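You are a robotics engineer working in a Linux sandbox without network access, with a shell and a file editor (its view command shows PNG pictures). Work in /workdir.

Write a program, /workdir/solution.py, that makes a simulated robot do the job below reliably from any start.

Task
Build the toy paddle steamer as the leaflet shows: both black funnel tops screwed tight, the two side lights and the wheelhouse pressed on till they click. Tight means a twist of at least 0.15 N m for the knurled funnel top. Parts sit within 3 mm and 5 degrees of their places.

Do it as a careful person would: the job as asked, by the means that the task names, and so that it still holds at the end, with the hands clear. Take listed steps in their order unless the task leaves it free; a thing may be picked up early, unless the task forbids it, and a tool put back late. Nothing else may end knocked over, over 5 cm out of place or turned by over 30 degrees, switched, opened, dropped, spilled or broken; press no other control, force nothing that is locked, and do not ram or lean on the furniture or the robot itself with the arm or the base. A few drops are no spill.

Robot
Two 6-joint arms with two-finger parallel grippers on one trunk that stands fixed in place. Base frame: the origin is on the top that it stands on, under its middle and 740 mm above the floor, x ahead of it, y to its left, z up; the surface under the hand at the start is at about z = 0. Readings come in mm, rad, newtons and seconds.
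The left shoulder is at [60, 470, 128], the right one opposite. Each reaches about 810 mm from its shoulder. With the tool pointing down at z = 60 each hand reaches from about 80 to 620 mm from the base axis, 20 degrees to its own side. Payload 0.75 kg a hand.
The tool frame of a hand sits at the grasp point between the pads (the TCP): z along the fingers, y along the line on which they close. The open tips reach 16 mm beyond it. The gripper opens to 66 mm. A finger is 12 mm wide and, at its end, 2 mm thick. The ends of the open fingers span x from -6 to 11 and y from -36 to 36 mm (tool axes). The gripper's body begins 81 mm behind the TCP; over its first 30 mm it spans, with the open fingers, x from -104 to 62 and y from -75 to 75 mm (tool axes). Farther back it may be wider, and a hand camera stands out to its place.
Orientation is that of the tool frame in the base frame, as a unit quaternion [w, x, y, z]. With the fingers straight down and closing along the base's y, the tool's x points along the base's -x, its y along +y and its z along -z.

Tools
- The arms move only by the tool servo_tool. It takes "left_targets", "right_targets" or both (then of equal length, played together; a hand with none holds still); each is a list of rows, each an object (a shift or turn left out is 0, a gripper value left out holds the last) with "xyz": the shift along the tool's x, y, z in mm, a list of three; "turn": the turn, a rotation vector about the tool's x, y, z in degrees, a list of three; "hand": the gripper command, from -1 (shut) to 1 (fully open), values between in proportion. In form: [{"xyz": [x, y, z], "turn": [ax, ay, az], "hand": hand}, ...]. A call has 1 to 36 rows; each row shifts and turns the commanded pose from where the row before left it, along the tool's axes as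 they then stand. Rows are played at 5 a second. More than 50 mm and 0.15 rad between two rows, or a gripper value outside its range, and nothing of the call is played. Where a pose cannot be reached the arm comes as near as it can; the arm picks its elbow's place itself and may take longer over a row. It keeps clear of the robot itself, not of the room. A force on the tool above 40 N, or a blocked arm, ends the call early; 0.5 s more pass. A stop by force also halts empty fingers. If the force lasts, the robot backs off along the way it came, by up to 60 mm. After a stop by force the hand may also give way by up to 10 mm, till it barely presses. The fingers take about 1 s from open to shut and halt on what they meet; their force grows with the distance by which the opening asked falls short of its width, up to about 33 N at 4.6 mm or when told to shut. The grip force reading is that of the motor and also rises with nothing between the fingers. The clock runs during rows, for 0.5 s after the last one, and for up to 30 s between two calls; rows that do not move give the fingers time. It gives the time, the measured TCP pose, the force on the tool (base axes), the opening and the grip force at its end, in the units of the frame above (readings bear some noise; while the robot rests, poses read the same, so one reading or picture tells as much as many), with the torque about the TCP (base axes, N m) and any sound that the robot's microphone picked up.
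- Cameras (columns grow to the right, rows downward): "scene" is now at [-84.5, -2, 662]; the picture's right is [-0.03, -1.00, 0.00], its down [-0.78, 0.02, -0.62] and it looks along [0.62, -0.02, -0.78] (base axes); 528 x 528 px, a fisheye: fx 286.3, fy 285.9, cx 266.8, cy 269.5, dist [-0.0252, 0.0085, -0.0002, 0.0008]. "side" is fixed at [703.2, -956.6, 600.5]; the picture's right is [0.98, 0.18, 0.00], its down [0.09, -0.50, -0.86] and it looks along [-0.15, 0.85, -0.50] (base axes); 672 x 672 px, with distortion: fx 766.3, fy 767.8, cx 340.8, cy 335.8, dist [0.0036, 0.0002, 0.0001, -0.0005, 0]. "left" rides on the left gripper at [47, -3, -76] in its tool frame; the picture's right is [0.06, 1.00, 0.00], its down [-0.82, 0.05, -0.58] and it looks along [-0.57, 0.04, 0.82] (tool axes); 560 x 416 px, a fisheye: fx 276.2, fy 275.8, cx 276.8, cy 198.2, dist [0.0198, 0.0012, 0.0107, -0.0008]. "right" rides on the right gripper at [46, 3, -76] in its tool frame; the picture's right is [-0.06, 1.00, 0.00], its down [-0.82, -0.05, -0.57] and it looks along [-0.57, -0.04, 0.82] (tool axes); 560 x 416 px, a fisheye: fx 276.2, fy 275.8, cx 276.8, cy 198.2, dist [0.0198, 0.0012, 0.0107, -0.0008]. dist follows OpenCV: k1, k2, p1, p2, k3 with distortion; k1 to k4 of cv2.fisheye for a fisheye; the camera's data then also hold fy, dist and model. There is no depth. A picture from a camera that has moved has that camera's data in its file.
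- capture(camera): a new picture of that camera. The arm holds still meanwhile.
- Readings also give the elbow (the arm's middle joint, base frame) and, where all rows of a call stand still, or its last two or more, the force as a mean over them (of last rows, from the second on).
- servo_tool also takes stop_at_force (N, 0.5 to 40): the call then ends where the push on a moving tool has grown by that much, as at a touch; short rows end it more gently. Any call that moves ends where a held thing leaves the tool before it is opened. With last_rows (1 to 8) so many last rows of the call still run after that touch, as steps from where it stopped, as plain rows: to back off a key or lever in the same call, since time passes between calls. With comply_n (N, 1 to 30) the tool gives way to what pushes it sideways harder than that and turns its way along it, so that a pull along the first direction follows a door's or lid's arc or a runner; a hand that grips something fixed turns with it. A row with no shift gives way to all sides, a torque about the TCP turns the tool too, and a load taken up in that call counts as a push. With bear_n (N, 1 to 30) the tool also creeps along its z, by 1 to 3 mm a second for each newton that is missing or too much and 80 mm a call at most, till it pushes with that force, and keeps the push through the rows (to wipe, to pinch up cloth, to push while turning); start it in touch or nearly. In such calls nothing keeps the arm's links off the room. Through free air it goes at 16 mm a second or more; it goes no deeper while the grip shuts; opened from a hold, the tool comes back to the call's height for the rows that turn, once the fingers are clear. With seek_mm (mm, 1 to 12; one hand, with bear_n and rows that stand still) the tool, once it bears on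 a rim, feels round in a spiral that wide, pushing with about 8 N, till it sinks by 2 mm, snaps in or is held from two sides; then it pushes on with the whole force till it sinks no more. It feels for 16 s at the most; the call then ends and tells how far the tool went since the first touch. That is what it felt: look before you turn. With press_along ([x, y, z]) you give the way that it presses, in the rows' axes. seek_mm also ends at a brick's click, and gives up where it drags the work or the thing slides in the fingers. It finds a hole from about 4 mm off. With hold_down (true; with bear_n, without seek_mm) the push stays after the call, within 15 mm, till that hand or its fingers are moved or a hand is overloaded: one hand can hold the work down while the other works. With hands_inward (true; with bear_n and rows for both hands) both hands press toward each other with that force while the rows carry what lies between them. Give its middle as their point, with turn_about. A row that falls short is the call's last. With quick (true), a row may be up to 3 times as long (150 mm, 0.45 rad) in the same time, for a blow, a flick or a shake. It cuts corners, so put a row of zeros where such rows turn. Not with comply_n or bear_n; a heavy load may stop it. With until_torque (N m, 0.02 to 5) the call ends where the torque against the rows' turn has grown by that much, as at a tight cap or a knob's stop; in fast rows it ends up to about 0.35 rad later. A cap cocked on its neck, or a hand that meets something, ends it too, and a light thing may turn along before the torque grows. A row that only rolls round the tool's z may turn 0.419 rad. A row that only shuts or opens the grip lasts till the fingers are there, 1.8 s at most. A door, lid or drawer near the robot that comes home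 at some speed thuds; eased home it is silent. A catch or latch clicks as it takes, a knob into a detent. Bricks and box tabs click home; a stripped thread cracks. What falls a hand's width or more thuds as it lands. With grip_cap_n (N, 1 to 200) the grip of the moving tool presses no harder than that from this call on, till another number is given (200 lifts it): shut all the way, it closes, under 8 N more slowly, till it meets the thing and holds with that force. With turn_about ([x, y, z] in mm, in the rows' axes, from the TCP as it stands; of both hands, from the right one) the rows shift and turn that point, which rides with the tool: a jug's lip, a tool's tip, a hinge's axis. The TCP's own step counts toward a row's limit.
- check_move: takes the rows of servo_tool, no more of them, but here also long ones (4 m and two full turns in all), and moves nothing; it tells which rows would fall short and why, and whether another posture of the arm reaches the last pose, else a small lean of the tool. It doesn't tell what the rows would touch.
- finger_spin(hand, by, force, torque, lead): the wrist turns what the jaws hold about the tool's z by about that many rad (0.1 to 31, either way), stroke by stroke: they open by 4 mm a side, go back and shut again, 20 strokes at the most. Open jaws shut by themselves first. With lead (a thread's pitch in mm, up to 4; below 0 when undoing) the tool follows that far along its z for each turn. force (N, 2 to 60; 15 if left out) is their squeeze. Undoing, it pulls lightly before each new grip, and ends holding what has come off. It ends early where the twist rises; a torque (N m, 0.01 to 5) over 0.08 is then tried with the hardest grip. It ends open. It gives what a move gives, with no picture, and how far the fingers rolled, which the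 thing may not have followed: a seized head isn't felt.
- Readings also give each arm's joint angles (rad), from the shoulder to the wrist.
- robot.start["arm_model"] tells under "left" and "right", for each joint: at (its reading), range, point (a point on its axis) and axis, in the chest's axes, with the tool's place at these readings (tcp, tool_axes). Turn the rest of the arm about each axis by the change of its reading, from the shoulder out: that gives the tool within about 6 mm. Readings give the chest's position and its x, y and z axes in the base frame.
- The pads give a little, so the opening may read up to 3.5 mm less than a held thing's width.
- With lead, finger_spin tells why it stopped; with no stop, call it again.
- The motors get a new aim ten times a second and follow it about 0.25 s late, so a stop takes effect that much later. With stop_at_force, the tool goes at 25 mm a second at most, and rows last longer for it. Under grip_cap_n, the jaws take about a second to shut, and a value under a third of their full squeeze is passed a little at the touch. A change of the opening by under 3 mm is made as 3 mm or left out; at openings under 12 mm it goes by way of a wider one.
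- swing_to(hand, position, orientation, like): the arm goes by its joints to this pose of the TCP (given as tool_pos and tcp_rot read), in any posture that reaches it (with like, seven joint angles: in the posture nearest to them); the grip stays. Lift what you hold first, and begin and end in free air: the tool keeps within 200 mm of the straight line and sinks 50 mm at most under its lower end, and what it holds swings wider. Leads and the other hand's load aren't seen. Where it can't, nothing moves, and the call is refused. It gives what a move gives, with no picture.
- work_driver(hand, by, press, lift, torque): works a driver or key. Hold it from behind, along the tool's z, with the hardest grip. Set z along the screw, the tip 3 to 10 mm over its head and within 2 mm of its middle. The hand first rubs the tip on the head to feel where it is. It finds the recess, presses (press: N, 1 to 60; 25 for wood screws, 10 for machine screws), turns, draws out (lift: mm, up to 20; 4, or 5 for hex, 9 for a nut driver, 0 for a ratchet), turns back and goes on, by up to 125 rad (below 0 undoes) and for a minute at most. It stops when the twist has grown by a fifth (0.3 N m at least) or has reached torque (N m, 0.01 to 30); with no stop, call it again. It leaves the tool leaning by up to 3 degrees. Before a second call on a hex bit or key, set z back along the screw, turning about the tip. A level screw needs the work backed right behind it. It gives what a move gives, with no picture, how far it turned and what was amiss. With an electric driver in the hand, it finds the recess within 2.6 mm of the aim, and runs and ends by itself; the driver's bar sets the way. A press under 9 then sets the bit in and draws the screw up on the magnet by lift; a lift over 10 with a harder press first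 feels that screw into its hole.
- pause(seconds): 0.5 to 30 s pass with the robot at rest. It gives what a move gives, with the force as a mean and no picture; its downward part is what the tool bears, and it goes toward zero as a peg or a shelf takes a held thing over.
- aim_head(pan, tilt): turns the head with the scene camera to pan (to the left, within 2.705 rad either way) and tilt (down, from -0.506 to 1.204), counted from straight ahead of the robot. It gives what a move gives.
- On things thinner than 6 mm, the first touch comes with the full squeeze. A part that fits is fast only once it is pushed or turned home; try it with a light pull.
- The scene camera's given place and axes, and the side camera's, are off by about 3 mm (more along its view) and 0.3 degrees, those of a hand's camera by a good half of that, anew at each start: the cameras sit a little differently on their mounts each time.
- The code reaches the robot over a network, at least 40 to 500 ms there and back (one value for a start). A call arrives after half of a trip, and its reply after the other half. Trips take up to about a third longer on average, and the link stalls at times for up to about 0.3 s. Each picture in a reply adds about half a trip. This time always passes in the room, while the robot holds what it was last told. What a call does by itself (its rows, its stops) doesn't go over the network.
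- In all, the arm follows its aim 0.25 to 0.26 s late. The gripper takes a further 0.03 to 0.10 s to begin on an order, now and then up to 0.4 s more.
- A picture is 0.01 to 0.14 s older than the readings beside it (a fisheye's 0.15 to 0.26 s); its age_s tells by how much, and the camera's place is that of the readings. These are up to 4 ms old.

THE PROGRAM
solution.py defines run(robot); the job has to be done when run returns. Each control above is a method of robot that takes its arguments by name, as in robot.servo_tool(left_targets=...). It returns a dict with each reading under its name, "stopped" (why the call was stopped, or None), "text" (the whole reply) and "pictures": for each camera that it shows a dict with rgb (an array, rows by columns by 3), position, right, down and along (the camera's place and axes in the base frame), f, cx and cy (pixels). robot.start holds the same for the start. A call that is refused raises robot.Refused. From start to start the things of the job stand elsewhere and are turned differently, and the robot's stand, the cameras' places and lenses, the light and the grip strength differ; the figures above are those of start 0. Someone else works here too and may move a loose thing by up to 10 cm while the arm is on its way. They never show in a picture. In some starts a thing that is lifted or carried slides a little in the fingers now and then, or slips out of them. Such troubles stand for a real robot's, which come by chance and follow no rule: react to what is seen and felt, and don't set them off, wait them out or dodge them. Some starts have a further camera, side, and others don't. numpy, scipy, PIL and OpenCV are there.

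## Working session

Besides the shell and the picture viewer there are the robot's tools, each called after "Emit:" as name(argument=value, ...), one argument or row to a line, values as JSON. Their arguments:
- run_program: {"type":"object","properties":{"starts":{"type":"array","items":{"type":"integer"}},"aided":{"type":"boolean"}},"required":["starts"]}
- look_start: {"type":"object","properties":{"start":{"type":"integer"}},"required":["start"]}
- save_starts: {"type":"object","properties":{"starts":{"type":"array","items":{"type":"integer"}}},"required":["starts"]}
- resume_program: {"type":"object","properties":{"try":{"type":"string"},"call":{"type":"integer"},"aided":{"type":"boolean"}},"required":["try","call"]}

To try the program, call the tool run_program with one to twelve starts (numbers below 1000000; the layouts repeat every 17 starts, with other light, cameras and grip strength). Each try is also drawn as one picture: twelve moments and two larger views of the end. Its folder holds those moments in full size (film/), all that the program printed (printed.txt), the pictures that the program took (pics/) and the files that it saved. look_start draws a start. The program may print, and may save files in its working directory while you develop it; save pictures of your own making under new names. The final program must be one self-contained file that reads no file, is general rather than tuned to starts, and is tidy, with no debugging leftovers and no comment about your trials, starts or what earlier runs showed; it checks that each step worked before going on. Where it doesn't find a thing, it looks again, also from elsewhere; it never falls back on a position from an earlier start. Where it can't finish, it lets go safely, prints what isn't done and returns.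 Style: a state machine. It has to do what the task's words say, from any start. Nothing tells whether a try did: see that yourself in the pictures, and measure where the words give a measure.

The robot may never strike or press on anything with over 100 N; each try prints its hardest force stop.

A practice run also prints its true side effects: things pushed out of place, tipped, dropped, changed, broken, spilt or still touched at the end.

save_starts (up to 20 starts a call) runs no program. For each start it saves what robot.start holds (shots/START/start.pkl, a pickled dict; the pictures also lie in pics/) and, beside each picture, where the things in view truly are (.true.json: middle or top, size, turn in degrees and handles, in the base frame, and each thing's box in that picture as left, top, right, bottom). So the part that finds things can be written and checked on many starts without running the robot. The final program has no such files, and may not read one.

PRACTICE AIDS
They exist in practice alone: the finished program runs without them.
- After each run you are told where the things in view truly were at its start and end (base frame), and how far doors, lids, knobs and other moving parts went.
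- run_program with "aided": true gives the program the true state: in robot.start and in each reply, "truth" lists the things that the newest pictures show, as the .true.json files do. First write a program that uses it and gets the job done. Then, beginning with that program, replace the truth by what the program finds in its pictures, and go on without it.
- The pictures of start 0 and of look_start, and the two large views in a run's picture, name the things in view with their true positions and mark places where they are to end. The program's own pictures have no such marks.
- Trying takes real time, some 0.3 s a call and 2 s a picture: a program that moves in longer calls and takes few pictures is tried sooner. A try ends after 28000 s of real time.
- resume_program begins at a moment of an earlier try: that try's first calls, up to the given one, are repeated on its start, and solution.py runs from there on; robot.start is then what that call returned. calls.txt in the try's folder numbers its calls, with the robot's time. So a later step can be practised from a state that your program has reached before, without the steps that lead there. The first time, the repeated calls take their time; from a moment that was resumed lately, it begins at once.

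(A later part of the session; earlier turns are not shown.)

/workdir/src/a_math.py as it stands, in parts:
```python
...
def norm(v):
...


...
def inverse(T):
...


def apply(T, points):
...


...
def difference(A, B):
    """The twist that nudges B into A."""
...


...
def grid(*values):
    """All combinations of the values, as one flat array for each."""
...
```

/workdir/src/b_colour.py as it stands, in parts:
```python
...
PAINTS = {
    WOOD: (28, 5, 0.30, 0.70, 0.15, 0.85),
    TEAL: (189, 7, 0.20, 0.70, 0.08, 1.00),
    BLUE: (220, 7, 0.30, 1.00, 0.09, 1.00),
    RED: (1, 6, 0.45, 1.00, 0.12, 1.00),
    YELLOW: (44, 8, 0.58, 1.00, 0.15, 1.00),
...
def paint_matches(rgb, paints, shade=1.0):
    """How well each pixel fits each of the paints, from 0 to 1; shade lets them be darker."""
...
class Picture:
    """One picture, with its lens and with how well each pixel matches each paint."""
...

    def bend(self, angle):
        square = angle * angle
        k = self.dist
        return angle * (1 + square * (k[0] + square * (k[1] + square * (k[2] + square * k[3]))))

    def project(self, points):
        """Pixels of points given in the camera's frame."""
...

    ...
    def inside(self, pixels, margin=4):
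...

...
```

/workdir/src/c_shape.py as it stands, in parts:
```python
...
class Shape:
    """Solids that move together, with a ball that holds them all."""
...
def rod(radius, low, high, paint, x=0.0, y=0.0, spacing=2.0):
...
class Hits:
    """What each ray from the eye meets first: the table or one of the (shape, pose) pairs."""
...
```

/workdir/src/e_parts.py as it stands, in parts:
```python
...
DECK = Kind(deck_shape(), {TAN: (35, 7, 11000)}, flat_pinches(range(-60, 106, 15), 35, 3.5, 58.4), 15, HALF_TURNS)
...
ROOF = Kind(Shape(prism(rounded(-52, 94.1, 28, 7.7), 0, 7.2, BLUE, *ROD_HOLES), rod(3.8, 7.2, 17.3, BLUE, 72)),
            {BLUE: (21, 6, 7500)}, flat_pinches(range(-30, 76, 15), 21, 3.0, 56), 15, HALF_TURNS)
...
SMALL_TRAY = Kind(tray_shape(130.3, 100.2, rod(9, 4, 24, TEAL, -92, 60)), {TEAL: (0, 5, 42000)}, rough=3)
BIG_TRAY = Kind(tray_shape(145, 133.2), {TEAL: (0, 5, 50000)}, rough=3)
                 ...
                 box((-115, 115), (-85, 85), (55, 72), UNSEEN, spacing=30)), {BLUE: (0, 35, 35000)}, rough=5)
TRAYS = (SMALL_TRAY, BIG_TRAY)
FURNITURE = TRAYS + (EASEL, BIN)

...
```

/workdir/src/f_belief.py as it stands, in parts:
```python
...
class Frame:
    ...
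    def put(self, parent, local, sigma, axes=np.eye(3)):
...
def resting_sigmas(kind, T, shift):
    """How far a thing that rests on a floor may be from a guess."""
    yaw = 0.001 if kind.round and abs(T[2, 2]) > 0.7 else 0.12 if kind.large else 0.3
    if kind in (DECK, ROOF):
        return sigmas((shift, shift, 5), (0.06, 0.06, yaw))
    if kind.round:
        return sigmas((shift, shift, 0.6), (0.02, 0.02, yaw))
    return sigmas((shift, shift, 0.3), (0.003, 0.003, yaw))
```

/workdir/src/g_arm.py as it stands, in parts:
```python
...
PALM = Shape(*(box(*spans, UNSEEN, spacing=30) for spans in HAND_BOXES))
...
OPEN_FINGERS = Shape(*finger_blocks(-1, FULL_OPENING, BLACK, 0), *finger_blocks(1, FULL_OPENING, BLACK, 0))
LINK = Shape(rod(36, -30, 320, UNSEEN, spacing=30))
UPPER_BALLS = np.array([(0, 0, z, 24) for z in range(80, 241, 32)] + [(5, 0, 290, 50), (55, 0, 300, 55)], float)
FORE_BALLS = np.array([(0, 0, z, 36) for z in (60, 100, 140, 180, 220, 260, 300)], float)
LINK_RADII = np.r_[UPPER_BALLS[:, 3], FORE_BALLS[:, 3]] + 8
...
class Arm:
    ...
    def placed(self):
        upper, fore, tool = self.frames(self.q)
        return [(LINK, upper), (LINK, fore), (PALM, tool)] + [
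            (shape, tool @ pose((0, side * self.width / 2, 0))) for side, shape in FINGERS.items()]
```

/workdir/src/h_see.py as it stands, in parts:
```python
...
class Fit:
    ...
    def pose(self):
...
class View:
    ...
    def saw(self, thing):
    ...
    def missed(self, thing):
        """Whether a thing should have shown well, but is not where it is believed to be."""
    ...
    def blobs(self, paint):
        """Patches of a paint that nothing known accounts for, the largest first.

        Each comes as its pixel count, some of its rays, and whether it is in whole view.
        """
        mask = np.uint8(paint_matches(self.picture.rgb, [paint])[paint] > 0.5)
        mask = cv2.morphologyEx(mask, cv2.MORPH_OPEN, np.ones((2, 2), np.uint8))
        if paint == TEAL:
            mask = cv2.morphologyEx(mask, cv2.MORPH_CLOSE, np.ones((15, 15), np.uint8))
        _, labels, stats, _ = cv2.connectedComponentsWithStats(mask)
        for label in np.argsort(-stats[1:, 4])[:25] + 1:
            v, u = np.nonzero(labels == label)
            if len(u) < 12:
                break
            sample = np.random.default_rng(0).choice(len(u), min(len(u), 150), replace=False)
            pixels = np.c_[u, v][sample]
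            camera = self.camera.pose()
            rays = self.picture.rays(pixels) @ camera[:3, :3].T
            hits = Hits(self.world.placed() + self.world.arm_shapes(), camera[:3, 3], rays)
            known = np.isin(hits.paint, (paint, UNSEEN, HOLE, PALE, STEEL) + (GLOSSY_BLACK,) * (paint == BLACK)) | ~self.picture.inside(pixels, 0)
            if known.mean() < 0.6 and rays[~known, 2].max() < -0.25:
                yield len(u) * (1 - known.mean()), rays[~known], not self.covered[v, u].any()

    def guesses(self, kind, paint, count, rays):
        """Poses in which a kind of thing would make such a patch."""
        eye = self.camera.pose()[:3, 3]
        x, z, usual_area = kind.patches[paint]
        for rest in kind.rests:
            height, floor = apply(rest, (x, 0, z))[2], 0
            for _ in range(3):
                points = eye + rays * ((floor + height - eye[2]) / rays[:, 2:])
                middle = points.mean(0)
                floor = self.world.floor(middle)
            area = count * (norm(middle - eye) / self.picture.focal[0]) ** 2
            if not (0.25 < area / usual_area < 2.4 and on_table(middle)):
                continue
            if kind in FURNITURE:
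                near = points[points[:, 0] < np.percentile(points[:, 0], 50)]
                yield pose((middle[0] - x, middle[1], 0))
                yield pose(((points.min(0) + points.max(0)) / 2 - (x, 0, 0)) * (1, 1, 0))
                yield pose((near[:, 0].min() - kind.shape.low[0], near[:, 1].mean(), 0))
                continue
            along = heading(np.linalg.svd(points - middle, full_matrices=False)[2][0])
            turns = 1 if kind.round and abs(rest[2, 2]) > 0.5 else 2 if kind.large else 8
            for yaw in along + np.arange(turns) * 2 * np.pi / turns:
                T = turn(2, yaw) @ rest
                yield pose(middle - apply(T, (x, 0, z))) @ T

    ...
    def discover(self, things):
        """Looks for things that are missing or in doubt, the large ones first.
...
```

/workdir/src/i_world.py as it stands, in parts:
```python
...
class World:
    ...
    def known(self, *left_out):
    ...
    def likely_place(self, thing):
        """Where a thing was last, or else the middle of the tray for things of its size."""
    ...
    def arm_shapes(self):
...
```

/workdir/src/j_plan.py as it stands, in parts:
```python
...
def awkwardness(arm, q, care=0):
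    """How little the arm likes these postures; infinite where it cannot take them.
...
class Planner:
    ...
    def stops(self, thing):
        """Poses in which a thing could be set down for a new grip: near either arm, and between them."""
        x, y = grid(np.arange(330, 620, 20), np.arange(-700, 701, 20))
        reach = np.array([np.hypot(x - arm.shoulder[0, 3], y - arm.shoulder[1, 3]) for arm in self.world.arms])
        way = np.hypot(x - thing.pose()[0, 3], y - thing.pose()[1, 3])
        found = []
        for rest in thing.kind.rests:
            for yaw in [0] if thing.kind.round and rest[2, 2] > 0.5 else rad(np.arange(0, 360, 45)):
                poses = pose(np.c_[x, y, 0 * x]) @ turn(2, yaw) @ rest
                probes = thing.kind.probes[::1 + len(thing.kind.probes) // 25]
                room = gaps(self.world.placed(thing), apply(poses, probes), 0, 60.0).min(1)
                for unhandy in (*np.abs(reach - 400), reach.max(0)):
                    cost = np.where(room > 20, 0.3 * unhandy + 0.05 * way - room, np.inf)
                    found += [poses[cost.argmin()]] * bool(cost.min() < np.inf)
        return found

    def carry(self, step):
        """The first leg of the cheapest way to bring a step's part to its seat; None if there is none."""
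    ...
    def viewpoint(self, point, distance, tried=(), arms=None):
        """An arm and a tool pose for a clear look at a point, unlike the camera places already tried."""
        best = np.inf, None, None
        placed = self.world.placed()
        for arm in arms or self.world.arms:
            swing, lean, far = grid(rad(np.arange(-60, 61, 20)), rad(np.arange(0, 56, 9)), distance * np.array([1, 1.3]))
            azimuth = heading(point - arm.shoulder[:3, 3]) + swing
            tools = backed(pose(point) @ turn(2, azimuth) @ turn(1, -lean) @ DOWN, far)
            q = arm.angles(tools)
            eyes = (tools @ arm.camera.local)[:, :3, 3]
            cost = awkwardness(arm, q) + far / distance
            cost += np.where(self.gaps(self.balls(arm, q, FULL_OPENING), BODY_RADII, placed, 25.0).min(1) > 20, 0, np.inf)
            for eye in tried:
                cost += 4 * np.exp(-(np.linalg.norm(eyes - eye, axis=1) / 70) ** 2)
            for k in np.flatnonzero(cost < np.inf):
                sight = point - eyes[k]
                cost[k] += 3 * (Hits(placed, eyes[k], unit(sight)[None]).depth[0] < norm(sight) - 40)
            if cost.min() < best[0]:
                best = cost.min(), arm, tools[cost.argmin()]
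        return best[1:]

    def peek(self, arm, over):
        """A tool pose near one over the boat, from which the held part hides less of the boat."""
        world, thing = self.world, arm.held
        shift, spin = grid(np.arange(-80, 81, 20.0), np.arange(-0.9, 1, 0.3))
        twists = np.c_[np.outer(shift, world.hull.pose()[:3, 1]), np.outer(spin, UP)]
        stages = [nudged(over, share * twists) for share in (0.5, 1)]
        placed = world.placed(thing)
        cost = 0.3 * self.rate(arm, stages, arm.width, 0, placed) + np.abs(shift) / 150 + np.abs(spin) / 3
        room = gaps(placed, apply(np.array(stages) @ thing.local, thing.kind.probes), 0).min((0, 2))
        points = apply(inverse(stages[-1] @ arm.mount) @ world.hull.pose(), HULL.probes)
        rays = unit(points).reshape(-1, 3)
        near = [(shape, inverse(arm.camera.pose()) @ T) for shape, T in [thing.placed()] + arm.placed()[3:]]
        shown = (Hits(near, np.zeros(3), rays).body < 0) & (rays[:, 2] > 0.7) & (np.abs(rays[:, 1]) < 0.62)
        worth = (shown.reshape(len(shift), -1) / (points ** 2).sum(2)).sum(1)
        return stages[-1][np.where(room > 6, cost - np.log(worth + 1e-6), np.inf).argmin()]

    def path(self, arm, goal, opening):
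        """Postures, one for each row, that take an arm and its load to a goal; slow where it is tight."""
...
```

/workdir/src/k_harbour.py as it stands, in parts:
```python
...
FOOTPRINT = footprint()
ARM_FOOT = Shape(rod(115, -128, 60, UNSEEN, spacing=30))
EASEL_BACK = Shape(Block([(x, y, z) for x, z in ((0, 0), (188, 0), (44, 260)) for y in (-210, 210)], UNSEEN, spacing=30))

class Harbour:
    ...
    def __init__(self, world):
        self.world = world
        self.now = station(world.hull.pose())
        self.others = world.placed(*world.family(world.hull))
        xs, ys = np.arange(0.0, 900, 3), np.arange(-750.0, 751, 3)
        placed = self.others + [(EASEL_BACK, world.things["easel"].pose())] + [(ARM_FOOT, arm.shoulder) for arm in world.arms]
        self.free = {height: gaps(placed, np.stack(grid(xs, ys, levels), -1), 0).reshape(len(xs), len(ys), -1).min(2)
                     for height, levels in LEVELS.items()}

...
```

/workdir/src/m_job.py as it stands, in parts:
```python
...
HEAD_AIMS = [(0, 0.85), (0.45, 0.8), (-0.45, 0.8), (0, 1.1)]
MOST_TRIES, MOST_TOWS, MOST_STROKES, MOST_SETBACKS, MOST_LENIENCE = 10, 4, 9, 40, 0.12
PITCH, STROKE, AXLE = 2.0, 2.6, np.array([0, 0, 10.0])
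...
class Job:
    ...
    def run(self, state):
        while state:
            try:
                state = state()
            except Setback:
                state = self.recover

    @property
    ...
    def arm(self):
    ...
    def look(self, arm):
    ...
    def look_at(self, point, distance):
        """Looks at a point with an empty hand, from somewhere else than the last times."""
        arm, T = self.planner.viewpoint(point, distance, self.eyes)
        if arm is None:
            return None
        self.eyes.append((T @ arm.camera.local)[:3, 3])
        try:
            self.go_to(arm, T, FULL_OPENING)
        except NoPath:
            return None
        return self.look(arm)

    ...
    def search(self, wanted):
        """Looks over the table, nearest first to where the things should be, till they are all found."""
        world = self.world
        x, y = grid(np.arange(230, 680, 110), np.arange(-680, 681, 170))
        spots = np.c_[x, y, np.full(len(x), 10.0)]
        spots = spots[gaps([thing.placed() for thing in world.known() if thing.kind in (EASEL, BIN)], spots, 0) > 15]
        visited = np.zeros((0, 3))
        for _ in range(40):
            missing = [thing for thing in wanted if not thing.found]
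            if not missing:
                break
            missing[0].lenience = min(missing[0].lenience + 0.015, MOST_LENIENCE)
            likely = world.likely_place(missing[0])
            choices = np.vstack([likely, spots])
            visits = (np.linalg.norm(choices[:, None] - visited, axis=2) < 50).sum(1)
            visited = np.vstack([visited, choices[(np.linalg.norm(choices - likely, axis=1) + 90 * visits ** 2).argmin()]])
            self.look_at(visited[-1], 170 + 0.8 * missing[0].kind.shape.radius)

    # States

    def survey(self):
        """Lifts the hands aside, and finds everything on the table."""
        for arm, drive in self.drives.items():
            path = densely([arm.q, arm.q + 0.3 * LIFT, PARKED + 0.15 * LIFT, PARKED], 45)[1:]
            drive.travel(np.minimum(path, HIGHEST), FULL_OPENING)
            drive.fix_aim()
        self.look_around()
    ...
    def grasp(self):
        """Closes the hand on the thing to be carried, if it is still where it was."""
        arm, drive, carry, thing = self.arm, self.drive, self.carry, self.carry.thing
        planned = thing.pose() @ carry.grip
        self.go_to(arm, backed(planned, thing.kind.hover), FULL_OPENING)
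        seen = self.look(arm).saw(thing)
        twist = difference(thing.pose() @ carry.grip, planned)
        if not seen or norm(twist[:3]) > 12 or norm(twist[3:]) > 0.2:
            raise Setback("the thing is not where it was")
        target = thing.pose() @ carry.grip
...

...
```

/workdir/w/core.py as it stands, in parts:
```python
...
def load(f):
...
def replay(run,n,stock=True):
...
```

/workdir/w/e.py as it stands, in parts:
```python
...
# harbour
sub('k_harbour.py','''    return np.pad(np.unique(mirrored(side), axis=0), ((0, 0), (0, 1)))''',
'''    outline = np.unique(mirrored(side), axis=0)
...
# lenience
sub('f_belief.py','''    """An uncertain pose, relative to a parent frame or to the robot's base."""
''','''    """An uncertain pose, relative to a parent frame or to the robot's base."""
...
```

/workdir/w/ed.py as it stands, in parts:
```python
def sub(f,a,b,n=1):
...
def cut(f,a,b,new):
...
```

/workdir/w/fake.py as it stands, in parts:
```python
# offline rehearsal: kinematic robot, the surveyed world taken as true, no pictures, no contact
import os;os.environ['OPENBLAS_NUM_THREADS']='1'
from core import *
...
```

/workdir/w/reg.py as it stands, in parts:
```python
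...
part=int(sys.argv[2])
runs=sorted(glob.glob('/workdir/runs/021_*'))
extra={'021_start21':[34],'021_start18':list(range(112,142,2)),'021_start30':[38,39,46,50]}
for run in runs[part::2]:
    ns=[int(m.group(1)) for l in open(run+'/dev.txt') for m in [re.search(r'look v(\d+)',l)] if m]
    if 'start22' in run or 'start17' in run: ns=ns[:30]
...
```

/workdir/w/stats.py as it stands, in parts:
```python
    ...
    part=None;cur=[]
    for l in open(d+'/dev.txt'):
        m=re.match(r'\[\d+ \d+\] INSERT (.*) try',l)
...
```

View /workdir/w/t.png

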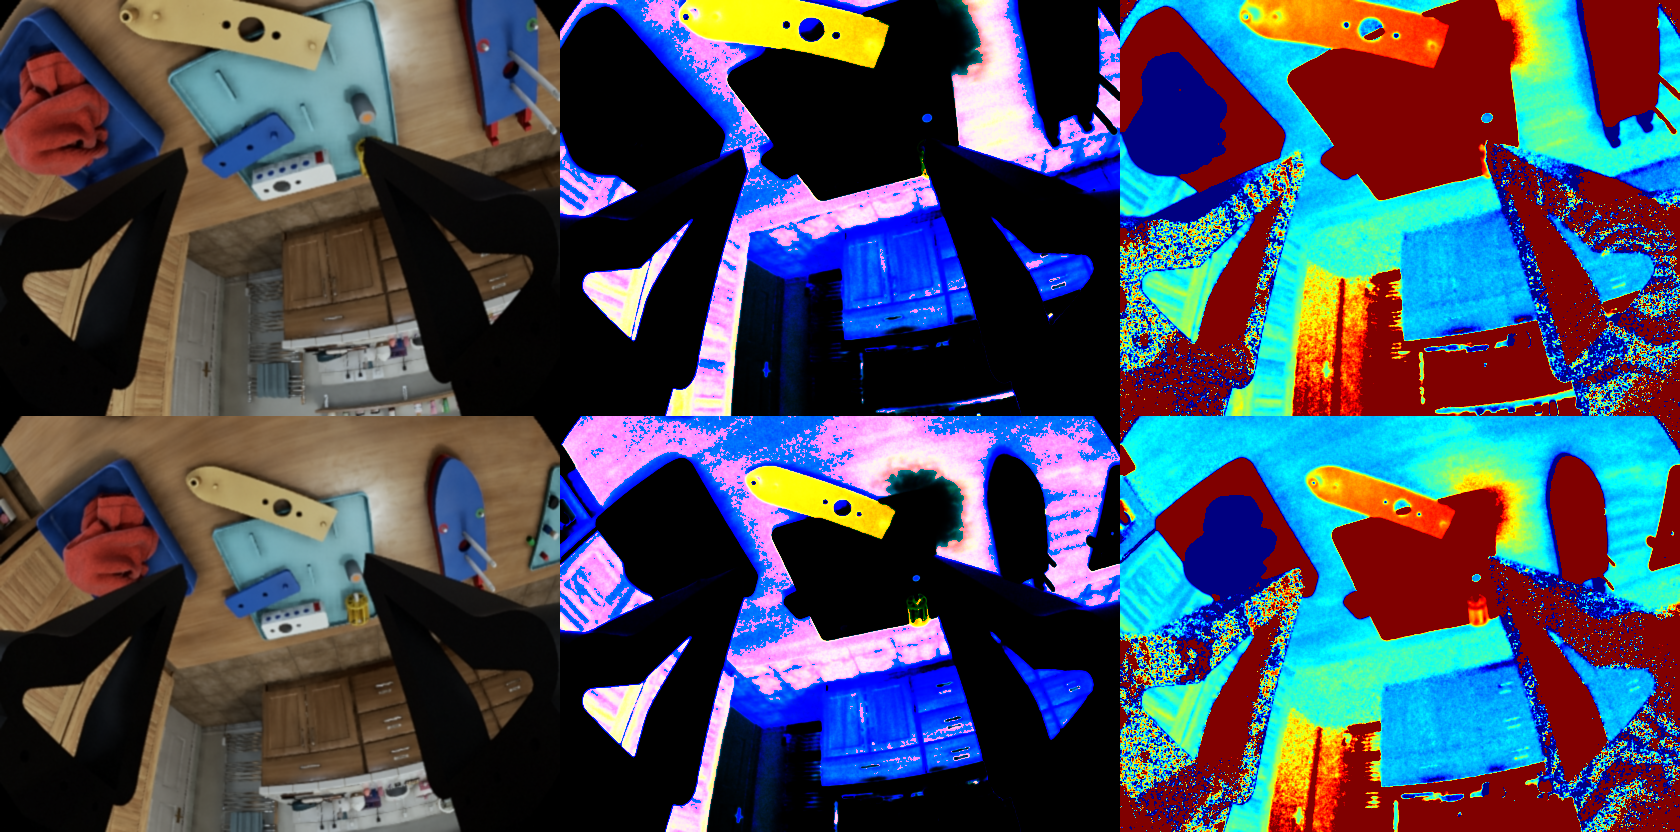

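```bash
cd /workdir/w; cat > t31.py <<'E'
from core import *
import sys,re
runs={}
for r in sorted(glob.glob('/workdir/runs/0[12][1456]_*')):
    s=int(r.split('start')[1]); 
    if glob.glob(r+'/pics/00[1-9]_scene.png'): runs[s%17]=r
ims=[]
for l in sorted(runs):
    r=runs[l];f=sorted(glob.glob(r+'/pics/00[1-9]_scene.png'))[0]
    d=json.load(open(f[:-4]+'.json'));d['rgb']=cv2.imread(f)[:,:,::-1]
    P=Picture(d)
    y,x=np.meshgrid(np.arange(1000,-1001,-5.),np.arange(900,-201,-5.))
    px=P.project(apply(inverse(P.read_pose),np.stack([x,y,0*x],-1).reshape(-1,3))).reshape(*x.shape,2).astype(np.float32)
    im=cv2.remap(cv2.imread(f),px[...,0],px[...,1],cv2.INTER_LINEAR)
    cv2.rectangle(im,((1000-700)//5,(900-620)//5),((1000+700)//5,(900-330)//5),(0,255,0),1)
    cv2.line(im,(0,40),(400,40),(0,0,255),1)
    cv2.putText(im,str(l),(3,20),0,.7,(0,255,255),2)
    ims.append(im)
while len(ims)%4: ims.append(0*ims[0])
cv2.imwrite('t.png',np.vstack([np.hstack(ims[i:i+4]) for i in range(0,len(ims),4)]))
E
python t31.py
```

```text
(no output)
```

View /workdir/w/t.png

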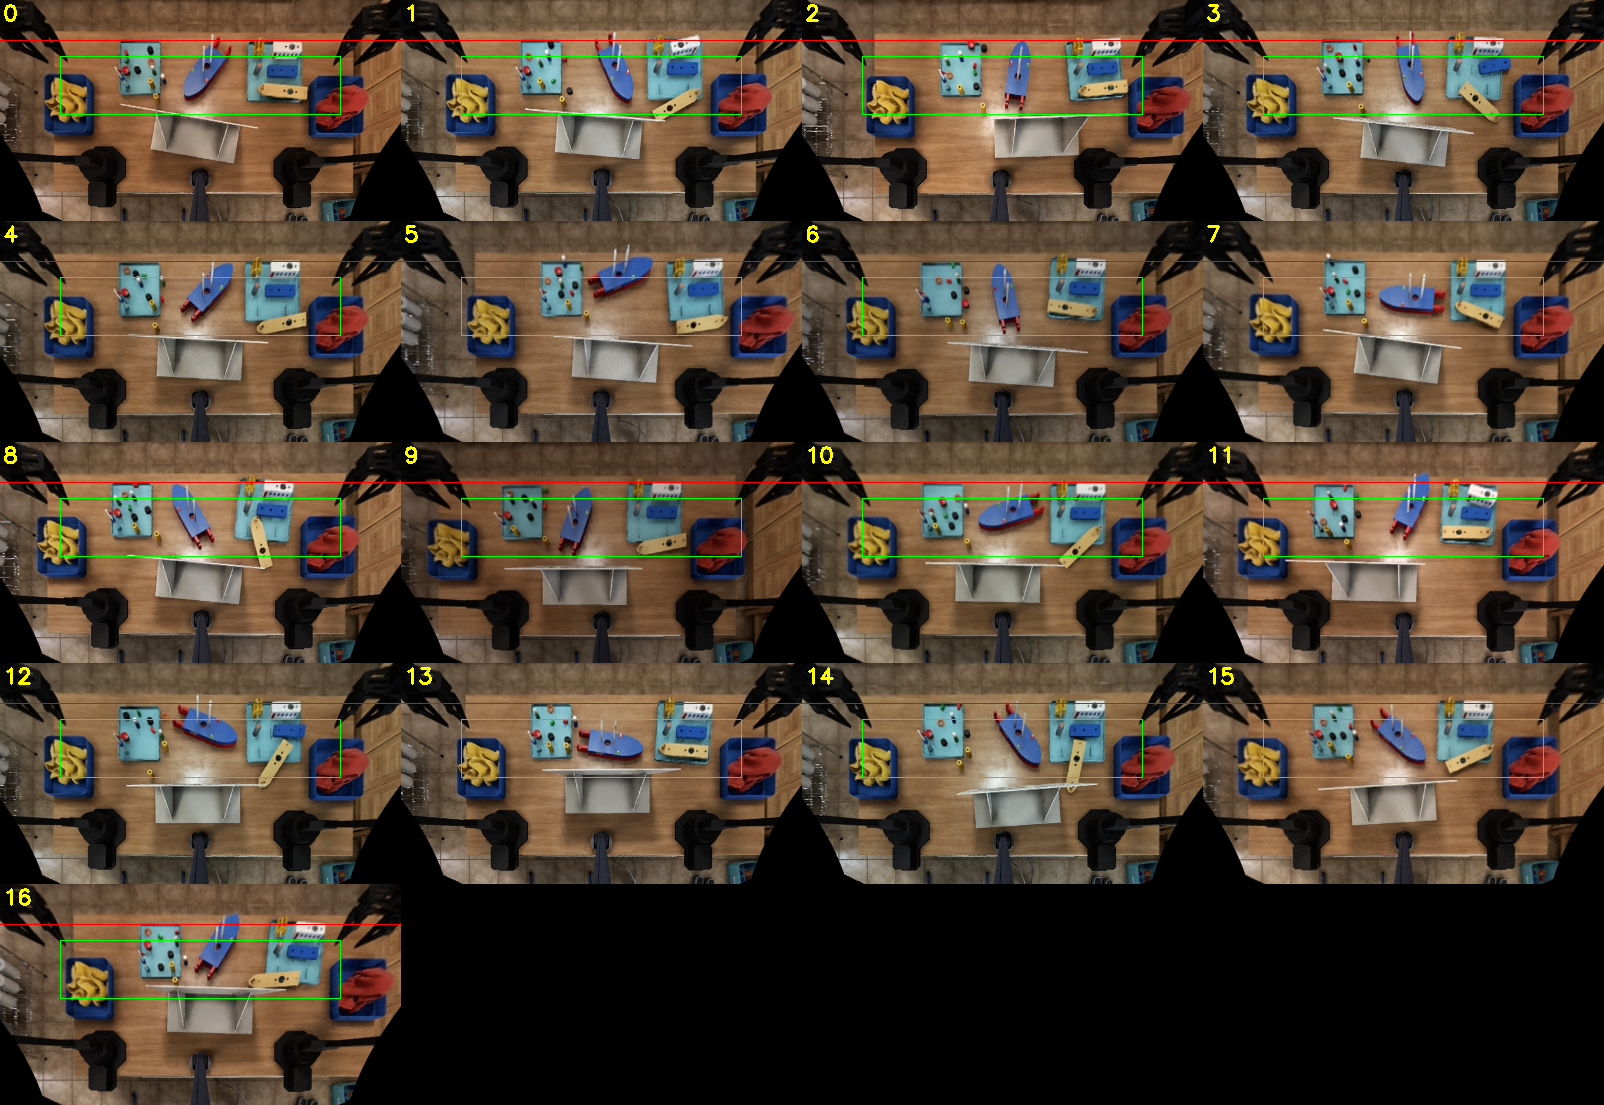

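```bash
cd /workdir/w; cat > t32.py <<'E'
import os;os.environ['OPENBLAS_NUM_THREADS']='1'
from core import *
import sys,re,collections
part=int(sys.argv[1]);out={}
for run in (sorted(glob.glob('/workdir/runs/021_*'))+sorted(glob.glob('/workdir/runs/026_*')))[part::2]:
    ns=[int(m.group(1)) for l in open(run+'/dev.txt') for m in [re.search(r'look v(\d+)',l)] if m]
    for n in ns[2:26:2]:
        try: job,v=replay(run,n)
        except Exception as e: print(run,n,repr(e));continue
        P=v.picture;W=job.world
        u,w=grid(np.arange(4,P.width-4,2),np.arange(4,P.height-4,2));px=np.c_[u,w]
        cam=v.camera.pose();things=W.known()
        rays=P.rays(px)@cam[:3,:3].T
        h=Hits([t.placed() for t in things]+W.arm_shapes(),cam[:3,3],rays)
        shape=(len(np.arange(4,P.width-4,2)),len(np.arange(4,P.height-4,2)))
        key=(h.body*32+h.paint).reshape(shape).astype(np.float32)
        k=np.ones((3,3),np.uint8);core_=(cv2.erode(key,k)==cv2.dilate(key,k)).ravel()&P.inside(px)
        hsv=cv2.cvtColor(P.rgb,cv2.COLOR_RGB2HSV)[w,u]
        floor=cam[:3,3]-rays*(cam[2,3]/np.minimum(rays[:,2:],-1e-6))
        wood=core_&(h.body<0)&(floor[:,0]>200)&(floor[:,0]<690)&(np.abs(floor[:,1])<520)
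        rec={}
        if wood.sum()>100: rec['wood',WOOD]=np.percentile(hsv[wood],(10,50,90),axis=0)
        for b,t in enumerate(things):
            if not v.saw(t) or v.fits[t].score<.4 or norm(v.fits[t].guess[:3,3])>450: continue
            for p in np.unique(h.paint[core_&(h.body==b)]):
                m=core_&(h.body==b)&(h.paint==p)
                if m.sum()>=4 and p>UNSEEN:
                    x=hsv[m].copy();mid=PAINTS[p][0];x[:,0]=(x[:,0]-mid+180)%360-180+mid
                    rec[t.name,p]=np.percentile(x,(10,50,90),axis=0)
        out[os.path.basename(run),n]=rec
pickle.dump(out,open(f'col_{part}.pkl','wb'))
E
(python t32.py 0 > f1.txt 2>&1 &  python t32.py 1 > f2.txt 2>&1; wait); cat f1.txt f2.txt | head; cat > t33.py <<'E'
import pickle,numpy as np,collections
np.set_printoptions(precision=2,suppress=True,linewidth=200)
D={**pickle.load(open('col_0.pkl','rb')),**pickle.load(open('col_1.pkl','rb'))}
N='ANY HOLE UNSEEN WOOD TEAL BLUE RED YELLOW TAN GREEN ORANGE WHITE GREY PALE STEEL BLACK SKIN GLOSSY SHADOW'.split()
S=collections.defaultdict(list)
for k,rec in D.items():
    for kk,v in rec.items(): S[kk[0].replace('aft ','').replace('fore ',''),kk[1]].append(v)
for k in sorted(S,key=lambda k:k[::-1]):
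    s=np.array(S[k])
    if len(s)<8: continue
    print('%-12s %-7s n%3d'%(k[0],N[k[1]],len(s)),'H',np.percentile(s[:,1,0],(2,10,50,90,98)).round(),'S',np.percentile(s[:,1,1],(2,10,50,90,98)),'V',np.percentile(s[:,1,2],(2,10,50,90,98)))
R=collections.defaultdict(list)
for k,rec in D.items():
    if ('wood',3) in rec and ('deck',8) in rec: R[k[0]].append(np.r_[rec['wood',3][:,0],rec['deck',8][:,0]])
for r in sorted(R): print(r,np.median(R[r],0).round(1), np.min([x[3]-x[1] for x in R[r]]).round(1))
E
python t33.py
```

```text
wood         WOOD    n288 H [26. 27. 29. 31. 33.] S [0.41 0.44 0.48 0.52 0.54] V [0.46 0.51 0.57 0.64 0.69]
big tray     TEAL    n138 H [186. 187. 188. 189. 190.] S [0.3  0.32 0.37 0.4  0.42] V [0.38 0.45 0.62 0.73 0.78]
small tray   TEAL    n 92 H [186. 187. 188. 189. 189.] S [0.32 0.34 0.35 0.38 0.4 ] V [0.48 0.58 0.64 0.68 0.75]
captain      BLUE    n 69 H [216. 217. 219. 222. 223.] S [0.74 0.76 0.86 0.91 0.93] V [0.14 0.16 0.19 0.26 0.3 ]
hull         BLUE    n136 H [218. 218. 219. 220. 223.] S [0.5  0.59 0.73 0.76 0.78] V [0.28 0.49 0.59 0.68 0.71]
mast         BLUE    n 27 H [216. 217. 218. 219. 220.] S [0.63 0.69 0.84 0.87 0.91] V [0.26 0.28 0.35 0.39 0.4 ]
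roof         BLUE    n 90 H [217. 218. 219. 220. 221.] S [0.43 0.54 0.78 0.81 0.86] V [0.38 0.54 0.63 0.7  0.76]
hull         RED     n116 H [-2. -1.  1.  2.  2.] S [0.66 0.74 0.87 0.94 0.96] V [0.17 0.25 0.37 0.59 0.69]
mast         RED     n 10 H [-139.  -17.    1.    1.    1.] S [0.44 0.61 0.9  0.93 0.94] V [0.35 0.35 0.4  0.48 0.57]
red light    RED     n 52 H [-1.  0.  1.  1.  1.] S [0.76 0.79 0.83 0.88 0.9 ] V [0.3  0.52 0.63 0.68 0.7 ]
wheelhouse   RED     n 59 H [-0. -0.  0.  1.  1.] S [0.59 0.72 0.8  0.83 0.91] V [0.28 0.55 0.62 0.7  0.75]
funnel       YELLOW  n 78 H [35. 36. 44. 52. 55.] S [0.68 0.71 0.84 0.92 0.94] V [0.24 0.28 0.37 0.5  0.53]
paddle wheel YELLOW  n127 H [37. 39. 42. 44. 47.] S [0.76 0.77 0.8  0.86 0.88] V [0.28 0.37 0.5  0.58 0.61]
deck         TAN     n 47 H [34. 35. 40. 43. 46.] S [0.34 0.39 0.44 0.49 0.53] V [0.46 0.62 0.76 0.84 0.88]
green light  GREEN   n 55 H [124. 128. 132. 134. 137.] S [0.69 0.71 0.76 0.86 0.87] V [0.07 0.21 0.4  0.48 0.53]
hull         GREEN   n 58 H [120. 121. 123. 126. 127.] S [0.36 0.38 0.44 0.49 0.5 ] V [0.34 0.41 0.46 0.53 0.58]
sailor       GREEN   n 62 H [110. 123. 136. 140. 142.] S [0.58 0.61 0.67 0.75 0.77] V [0.13 0.14 0.2  0.24 0.26]
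boiler       ORANGE  n 87 H [16. 20. 24. 27. 29.] S [0.66 0.69 0.76 0.9  0.95] V [0.24 0.41 0.79 0.9  0.95]
life ring    ORANGE  n 54 H [20. 22. 24. 26. 26.] S [0.68 0.71 0.74 0.79 0.82] V [0.52 0.54 0.65 0.72 0.76]
cabin        WHITE   n 71 H [-159. -150.   32.   85.  152.] S [0.02 0.03 0.07 0.14 0.17] V [0.52 0.55 0.76 0.95 0.98]
captain      WHITE   n 62 H [ 24.  30. 111. 164. 169.] S [0.02 0.02 0.03 0.09 0.16] V [0.58 0.72 0.8  0.88 0.94]
mast         WHITE   n 28 H [-158.    6.   40.  118.  136.] S [0.02 0.03 0.06 0.11 0.16] V [0.39 0.44 0.55 0.63 0.65]
paddle wheel WHITE   n 89 H [ 24.  28.  36.  55. 107.] S [0.04 0.05 0.09 0.18 0.21] V [0.38 0.52 0.68 0.81 0.85]
sailor       WHITE   n 57 H [ 31.  41. 107. 157. 164.] S [0.02 0.02 0.03 0.07 0.11] V [0.63 0.68 0.76 0.84 0.87]
boiler       GREY    n120 H [-163. -161. -134.    2.   14.] S [0.02 0.03 0.14 0.25 0.31] V [0.1  0.16 0.29 0.42 0.48]
wheelhouse   PALE    n 22 H [-177. -175.   13.  177.  178.] S [0.13 0.16 0.19 0.28 0.44] V [0.19 0.22 0.27 0.33 0.36]
hull         STEEL   n109 H [-143. -128.   13.   29.   34.] S [0.04 0.05 0.11 0.15 0.21] V [0.2  0.27 0.39 0.55 0.66]
wheelhouse   BLACK   n 19 H [-156. -149. -147. -113.    7.] S [0.38 0.7  0.82 0.95 0.96] V [0.03 0.05 0.09 0.12 0.13]
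top          GLOSSY  n142 H [-162. -155.    6.   39.   77.] S [0.02 0.03 0.07 0.3  0.48] V [0.02 0.03 0.09 0.19 0.23]
021_start17 [26.5 27.8 29.2 35.3 37.1 38.7] 5.7
021_start20 [27.8 29.7 32.5 39.7 40.7 41.5] 5.0
021_start21 [27.5 29.5 31.7 36.1 39.7 41.6] 4.3
021_start22 [26.8 27.8 29.1 37.3 39.2 39.8] 9.5
021_start23 [27.  28.4 29.7 35.2 37.2 38.7] 5.7
021_start24 [25.7 26.9 27.6 34.9 36.6 37.8] 6.2
021_start25 [25.7 29.1 31.7 38.8 44.7 46.3] 9.6
021_start26 [26.4 27.8 29.7 36.6 40.6 41.8] 5.7
021_start28 [27.4 29.3 31.6 40.6 41.7 42.1] 8.6
021_start30 [26.7 28.4 29.7 36.7 40.1 40.8] 7.5
026_start27 [27.6 28.7 29.8 37.3 38.5 42.8] 6.5
026_start31 [27.8 29.4 31.5 41.4 43.2 44.6] 11.1
026_start32 [28.5 30.7 35.  44.  46.8 48.9] 13.3
026_start33 [24.5 25.9 27.1 33.2 35.1 37.6] 5.6
026_start34 [27.  28.9 30.7 37.2 39.8 41.9] 5.9
026_start35 [27.5 29.  31.1 33.9 40.2 42.2] 4.9
026_start38 [26.9 28.4 29.9 32.8 37.6 40.6] 4.4
026_start39 [27.  27.9 29.3 37.8 40.8 41.5] 9.9
026_start41 [27.5 28.5 29.3 36.7 39.  40.1] 5.6
026_start47 [27.2 28.6 30.5 34.9 40.3 41.6] 5.7
```

```bash
cd /workdir/w; cat > t34.py <<'E'
# rediscovery test: t34.py thing part
import os;os.environ['OPENBLAS_NUM_THREADS']='1'
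from core import *
import sys,re
name=sys.argv[1];part=int(sys.argv[2])
for run in (sorted(glob.glob('/workdir/runs/021_*'))+sorted(glob.glob('/workdir/runs/026_*')))[part::2]:
    L=open(run+'/dev.txt').read().split('\n')
    ns=[int(m.group(1)) for l in L for m in [re.search(r'look v(\d+)',l)] if m and name.replace(' ','')[:7]+':' in l][:4]
    if run.endswith('026_start37') and name=='deck': ns=[4,8,10,11,13,14,15]
    row=[]
    for n in ns:
        job,v=replay(run,n)
        W=job.world;th=W.things[name];T=th.pose()
        if th.parent is not None: continue
        th.found=False;th.lenience=0;th.put(None,np.eye(4),0)
        v.discover([th])
        d=norm((th.pose()-T)[:3,3])
        row.append('%d:%s'%(n,'-' if not th.pose()[:3,3].any() else '%s%.2f/%.0f'%('F' if th.found else 'm',v.fits[th].score if th.found else 0,d)))
    print(os.path.basename(run),'z %.0f'%T[2,3],*row,flush=True)
E
cat > two.sh <<'E'
#!/bin/bash
python "$@" 0 > f1.txt 2>&1 & python "$@" 1 > f2.txt 2>&1; wait; cat f1.txt f2.txt | sort
E
chmod +x two.sh; time ./two.sh t34.py deck
```

```text
021_start17 z 13 3:F0.90/0 4:m0.00/141 11:- 12:-
021_start18 z 7 18:F0.71/1 26:m0.00/52 27:m0.00/110 30:-
021_start20 z 12 12:F0.75/0 19:- 21:- 22:-
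021_start21 z 10 6:F0.90/0 13:- 14:- 15:-
021_start22 z 7 7:F0.91/0 8:m0.00/86 12:- 42:-
021_start23 z 13 8:F0.80/0 9:- 10:m0.00/0 13:F0.66/9
021_start24 z 13 4:F0.86/0 5:- 11:- 12:-
021_start25 z 8 12:F0.73/0 15:- 17:- 18:-
021_start26 z 11 3:F0.96/0 20:- 21:- 22:-
021_start28 z 11 3:F0.68/0 12:- 13:m0.00/56 14:m0.00/90
021_start29 z 14 6:F0.85/0 26:- 30:- 31:-
021_start30 z 12 4:F0.87/0 5:- 11:m0.00/2 25:-
026_start19 z 13 4:F0.78/1 12:- 58:F0.86/1 59:m0.00/0
026_start27 z 9 5:F0.68/0 12:m0.00/98 13:m0.00/36 16:-
026_start31 z 13 7:F0.87/0 8:- 12:- 23:-
026_start32 z 14 5:F0.63/0 27:- 28:m0.00/28 29:-
026_start33 z 13 4:F0.90/0 5:m0.00/4 8:- 15:-
026_start34 z 14 3:F0.86/0 4:- 8:- 11:-
026_start35 z 7 5:F0.82/1 6:m0.00/8 8:- 9:-
026_start37 z 2 4:- 8:- 10:- 11:- 13:- 14:- 15:-
026_start38 z 10 4:F0.92/0 6:- 10:- 11:-
026_start39 z 5 5:F0.90/0
026_start41 z 13 4:F0.82/0 5:- 11:- 12:-
026_start47 z 12 4:F0.90/0 5:m0.00/145 9:- 11:m0.00/0
real	1m49.434s
user	3m22.317s
sys	0m0.784s
```

```bash
cd /workdir/w; cat ed.py; cat > p1.py <<'E'
from ed import *
sub('h_see','''        mask = np.uint8(paint_matches(self.picture.rgb, [paint])[paint] > 0.5)
        mask = cv2.morphologyEx(mask, cv2.MORPH_OPEN, np.ones((2, 2), np.uint8))
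        if paint == TEAL:
            mask = cv2.morphologyEx(mask, cv2.MORPH_CLOSE, np.ones((15, 15), np.uint8))
        _, labels, stats, _ = cv2.connectedComponentsWithStats(mask)
        for label in np.argsort(-stats[1:, 4])[:25] + 1:
            v, u = np.nonzero(labels == label)
            if len(u) < 12:
                break
            sample''','''        for v, u in self.picture.regions(paint):
            sample''')
sub('b_colour','''    def bend(self, angle):''','''    def regions(self, paint):
        """The rows and columns of each region that has a paint; tan is also told from wood that looks like it."""
        match = paint_matches(self.rgb, [paint, WOOD])
        for least in [np.maximum(match[WOOD], 0.5)] * (paint == TAN) + [0.5]:
            mask = cv2.morphologyEx(np.uint8(match[paint] > least), cv2.MORPH_OPEN, np.ones((2, 2), np.uint8))
            if paint == TEAL:
                mask = cv2.morphologyEx(mask, cv2.MORPH_CLOSE, np.ones((15, 15), np.uint8))
            _, labels, stats, _ = cv2.connectedComponentsWithStats(mask)
            for label in np.argsort(-stats[1:, 4])[:25] + 1:
                if stats[label, 4] >= 12:
                    yield np.nonzero(labels == label)

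    def bend(self, angle):''')
sub('h_see','''                floor = self.world.floor(middle)
''','''                floor = self.world.floor(middle) + 8 * (kind in PLATES)
''')
sub('e_parts','''TRAYS = (SMALL_TRAY, BIG_TRAY)
''','''TRAYS, PLATES = (SMALL_TRAY, BIG_TRAY), (DECK, ROOF)
''')
sub('f_belief','''    if kind in (DECK, ROOF):''','''    if kind in PLATES:''')
sub('f_belief','''    """How far a thing that rests on a floor may be from a guess."""''','''    """How far a thing that rests on a floor may be from a guess; plates may lie across ribs and rims."""''')
sub('g_arm','''LINK = Shape(rod(36, -30, 320, UNSEEN, spacing=30))
''','''LINK = Shape(rod(36, -30, 320, UNSEEN, spacing=30))
FOOT = Shape(rod(115, -128, -100, UNSEEN, spacing=30), rod(70, -100, 40, UNSEEN, spacing=30))
''')
sub('g_arm','''[(LINK, upper), (LINK, fore), (PALM, tool)]''','''[(FOOT, self.shoulder), (LINK, upper), (LINK, fore), (PALM, tool)]''')
sub('j_plan','''arm.placed()[3:]''','''arm.placed()[-2:]''')
sub('k_harbour','''ARM_FOOT = Shape(rod(115, -128, 60, UNSEEN, spacing=30))
''','')
sub('k_harbour','''[(ARM_FOOT, arm.shoulder)''','''[(FOOT, arm.shoulder)''')
sub('j_plan','''np.arange(-700, 701, 20))
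        reach''','''np.arange(-520, 521, 20))
        reach''')
sub('j_plan','''"""Poses in which a thing could be set down for a new grip: near either arm, and between them."""''','''"""Poses in which a thing could be set down for a new grip, near either arm and between them.

        They keep well within the table, which is at least as wide as the arms' feet are apart.
        """''')
E
python p1.py;  time ./two.sh t34.py deck
```

```text
def sub(f,a,b,n=1):
    f='/workdir/src/'+f
    s=open(f).read(); assert s.count(a)>=1,(f,a); open(f,'w').write(s.replace(a,b) if n==0 else s.replace(a,b,n))
def cut(f,a,b,new):
    f='/workdir/src/'+f
    s=open(f).read(); i=s.index(a); j=s.index(b,i) if b else len(s); open(f,'w').write(s[:i]+new+s[j:])
021_start17 z 13 3:F0.90/0 4:m0.00/141 11:- 12:-
021_start18 z 7 18:F0.71/1 26:m0.00/52 27:m0.00/110 30:-
021_start20 z 12 12:F0.75/0 19:- 21:- 22:-
021_start21 z 10 6:F0.90/0 13:- 14:- 15:-
021_start22 z 7 7:F0.91/0 8:m0.00/86 12:- 42:-
021_start23 z 13 8:F0.80/0 9:- 10:m0.00/0 13:F0.66/9
021_start24 z 13 4:F0.86/0 5:- 11:- 12:-
021_start25 z 8 12:F0.73/0 15:- 17:- 18:-
021_start26 z 11 3:F0.96/0 20:- 21:- 22:-
021_start28 z 11 3:F0.68/0 12:- 13:m0.00/56 14:m0.00/90
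021_start29 z 14 6:F0.85/0 26:- 30:- 31:-
021_start30 z 12 4:F0.87/0 5:- 11:m0.00/2 25:-
026_start19 z 13 4:F0.78/1 12:- 58:F0.86/1 59:m0.00/0
026_start27 z 9 5:F0.68/0 12:m0.00/98 13:m0.00/36 16:-
026_start31 z 13 7:F0.87/0 8:- 12:- 23:-
026_start32 z 14 5:F0.63/0 27:- 28:m0.00/28 29:-
026_start33 z 13 4:F0.90/0 5:m0.00/4 8:- 15:-
026_start34 z 14 3:F0.86/0 4:- 8:- 11:-
026_start35 z 7 5:F0.82/1 6:m0.00/8 8:- 9:-
026_start37 z 2 4:- 8:- 10:- 11:- 13:- 14:- 15:-
026_start38 z 10 4:F0.92/0 6:- 10:- 11:-
026_start39 z 5 5:F0.90/0
026_start41 z 13 4:F0.82/0 5:- 11:- 12:-
026_start47 z 12 4:F0.90/0 5:m0.00/145 9:- 11:m0.00/0Traceback (most recent call last):
  File "/workdir/w/p1.py", line 2, in <module>
    sub('h_see','''        mask = np.uint8(paint_matches(self.picture.rgb, [paint])[paint] > 0.5)
    ~~~^^^^^^^^^^^^^^^^^^^^^^^^^^^^^^^^^^^^^^^^^^^^^^^^^^^^^^^^^^^^^^^^^^^^^^^^^^^^^^^^^^^^^^^^^^
            mask = cv2.morphologyEx(mask, cv2.MORPH_OPEN, np.ones((2, 2), np.uint8))
            ^^^^^^^^^^^^^^^^^^^^^^^^^^^^^^^^^^^^^^^^^^^^^^^^^^^^^^^^^^^^^^^^^^^^^^^^
    ...<7 lines>...
                sample''','''        for v, u in self.picture.regions(paint):
                ^^^^^^^^^^^^^^^^^^^^^^^^^^^^^^^^^^^^^^^^^^^^^^^^^^^^^^^^^^^^^
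                sample''')
                ^^^^^^^^^^
  File "/workdir/w/ed.py", line 3, in sub
    s=open(f).read(); assert s.count(a)>=1,(f,a); open(f,'w').write(s.replace(a,b) if n==0 else s.replace(a,b,n))
      ~~~~^^^
FileNotFoundError: [Errno 2] No such file or directory: '/workdir/src/h_see'

real	2m10.355s
user	4m3.218s
sys	0m0.645s
```

```bash
cd /workdir/w; sed -i "s|f='/workdir/src/'+f$|f='/workdir/src/'+f+('' if f.endswith('.py') else '.py')|" ed.py; python p1.py; sed -i "s/\]\[:4\]/][:2]/" t34.py; time ./two.sh t34.py deck
```

```text
021_start17 z 14 3:F0.90/0 4:-
021_start18 z 7 18:F0.72/0 26:m0.00/120
021_start20 z 9 12:F0.69/0 19:-
021_start21 z 10 6:F0.90/0 13:-
021_start22 z 8 7:F0.91/0 8:-
021_start23 z 10 8:F0.73/0 9:-
021_start24 z 14 4:F0.86/0 5:-
021_start25 z 8 12:F0.72/0 15:-
021_start26 z 11 3:F0.95/0 20:-
021_start28 z 11 3:F0.68/0 12:-
021_start29 z 18 6:F0.85/0 26:-
021_start30 z 14 4:F0.87/0 5:m0.00/142
026_start19 z 14 4:F0.78/0 12:-
026_start27 z 9 5:F0.68/0 12:m0.00/1
026_start31 z 14 7:F0.87/0 8:-
026_start32 z 14 5:F0.64/0 27:m0.00/3
026_start33 z 14 4:F0.91/0 5:m0.00/2
026_start34 z 16 3:F0.86/0 4:-
026_start35 z 7 5:F0.82/0 6:m0.00/4
026_start37 z 12 4:m0.00/0 8:m0.00/0 10:m0.00/0 11:F0.81/0 13:m0.00/0 14:F0.58/0 15:F0.73/0
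026_start38 z 10 4:F0.92/0 6:-
026_start39 z 5 5:F0.90/0
026_start41 z 12 4:F0.82/0 5:-
026_start47 z 14 4:F0.90/0 5:m0.00/142
real	1m54.911s
user	3m26.632s
sys	0m0.469s
```

```bash
cd /workdir/w; cat > p2.py <<'E'
from ed import *
cut('m_job','''        visited = np.zeros((0, 3))
''','''    # States''','''        visited, looks = np.zeros((0, 3)), dict.fromkeys(wanted, 0)
        while len(visited) < MOST_LOOKS and not all(thing.found for thing in wanted):
            thing = min(wanted, key=lambda thing: (thing.found, looks[thing] // 4))
            thing.lenience = min(thing.lenience + 0.015, MOST_LENIENCE)
            looks[thing] += 1
            likely = world.likely_place(thing)
            choices = np.vstack([likely, spots])
            visits = (np.linalg.norm(choices[:, None] - visited, axis=2) < 50).sum(1)
            visited = np.vstack([visited, choices[(np.linalg.norm(choices - likely, axis=1) + 90 * visits ** 2).argmin()]])
            self.look_at(visited[-1], 170 + 0.8 * thing.kind.shape.radius)

''')
sub('m_job','''MOST_TRIES, MOST_TOWS, MOST_STROKES, MOST_SETBACKS, MOST_LENIENCE = 10, 4, 9, 40, 0.12''','''MOST_TRIES, MOST_TOWS, MOST_STROKES, MOST_LOOKS, MOST_SETBACKS, MOST_LENIENCE = 10, 4, 9, 40, 40, 0.12''')
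sub('m_job','''        except NoPath:
            return None
        return self.look(arm)''','''        except Setback:
            return None
        return self.look(arm)''')
sub('m_job','''        seen = self.look(arm).saw(thing)
        twist = difference(thing.pose() @ carry.grip, planned)
        if not seen or norm''','''        missed = self.look(arm).missed(thing)
        twist = difference(thing.pose() @ carry.grip, planned)
        if missed or norm''')
sub('j_plan','''            cost = awkwardness(arm, q) + far / distance
''','''            cost = awkwardness(arm, q) + far / distance + np.where(eyes[:, 0] > 150, 0, np.inf)
''')
E
python p2.py; grep -n "fore top" ../runs/026_start19/dev.txt | cut -c1-150 | head -50
```

```text
16:[23 54]   look v005 left hull:0.78 smalltr:0.55 captain:0.63 wheelho:0.63 redligh:0.81 greenli:0.73 sailor:0.55 liferin:0.84 afttop:0.83 foretop:0.
687:[632 1097] CHOOSE fore top try 0.0 h -124.2 [290.8 215.   62.2]
688:[632 1097] INSPECT fore top try 1.0 h -124.2 [290.8 215.   62.2]
692:[635 1102] CHOOSE fore top try 1.0 h -124.2 [290.8 215.   62.2]
693:[635 1102] INSPECT fore top try 2.0 h -124.2 [290.8 215.   62.2]
697:[638 1114] RAKE fore top try 2.0 h -124.2 [290.8 215.   62.2]
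706:[647 1140] CHOOSE fore top try 2.0 h -124.1 [290.9 215.   62.2]
707:[647 1140] INSPECT fore top try 3.0 h -124.1 [290.9 215.   62.2]
710:[650 1144]   FLIPPED fore top
712:[650 1144] CHOOSE fore top try 3.0 h -123.9 [290.9 215.   62.2]
713:[650 1144] INSPECT fore top try 4.0 h -123.9 [290.9 215.   62.2]
717:[653 1159] RAKE fore top try 4.0 h -124.3 [290.9 215.   62.2]
726:[661 1184] CHOOSE fore top try 4.0 h -124.3 [290.9 215.   62.2]
727:[661 1184] INSPECT fore top try 5.0 h -124.3 [290.9 215.   62.2]
730:[664 1188] CHOOSE fore top try 5.0 h -124.3 [290.9 215.   62.2]
731:[664 1188] INSPECT fore top try 6.0 h -124.3 [290.9 215.   62.2]
735:[667 1194] RAKE fore top try 6.0 h -123.9 [290.9 215.   62.2]
744:[676 1220] CHOOSE fore top try 6.0 h -123.9 [290.9 215.   62.2]
745:[676 1220] INSPECT fore top try 7.0 h -123.9 [290.9 215.   62.2]
749:[679 1223] CHOOSE fore top try 7.0 h -123.9 [290.9 215.   62.2]
750:[679 1223] INSPECT fore top try 8.0 h -123.9 [290.9 215.   62.2]
754:[682 1238] RAKE fore top try 8.0 h -124.1 [290.9 215.   62.2]
763:[690 1262] CHOOSE fore top try 8.0 h -124.1 [290.9 215.   62.2]
764:[690 1262] INSPECT fore top try 9.0 h -124.1 [290.9 215.   62.2]
768:[693 1267] CHOOSE fore top try 9.0 h -124.1 [290.9 215.   62.2]
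769:[693 1267] INSPECT fore top try 10.0 h -124.1 [290.9 215.   62.2]
773:[696 1285] RAKE fore top try 10.0 h -124.9 [290.9 215.   62.2]
782:[704 1309] CHOOSE fore top try 10.0 h -124.8 [290.9 215.   62.2]
783:[704 1309] FINISH fore top try 10.0 h -124.8 [290.9 215.   62.2]
```

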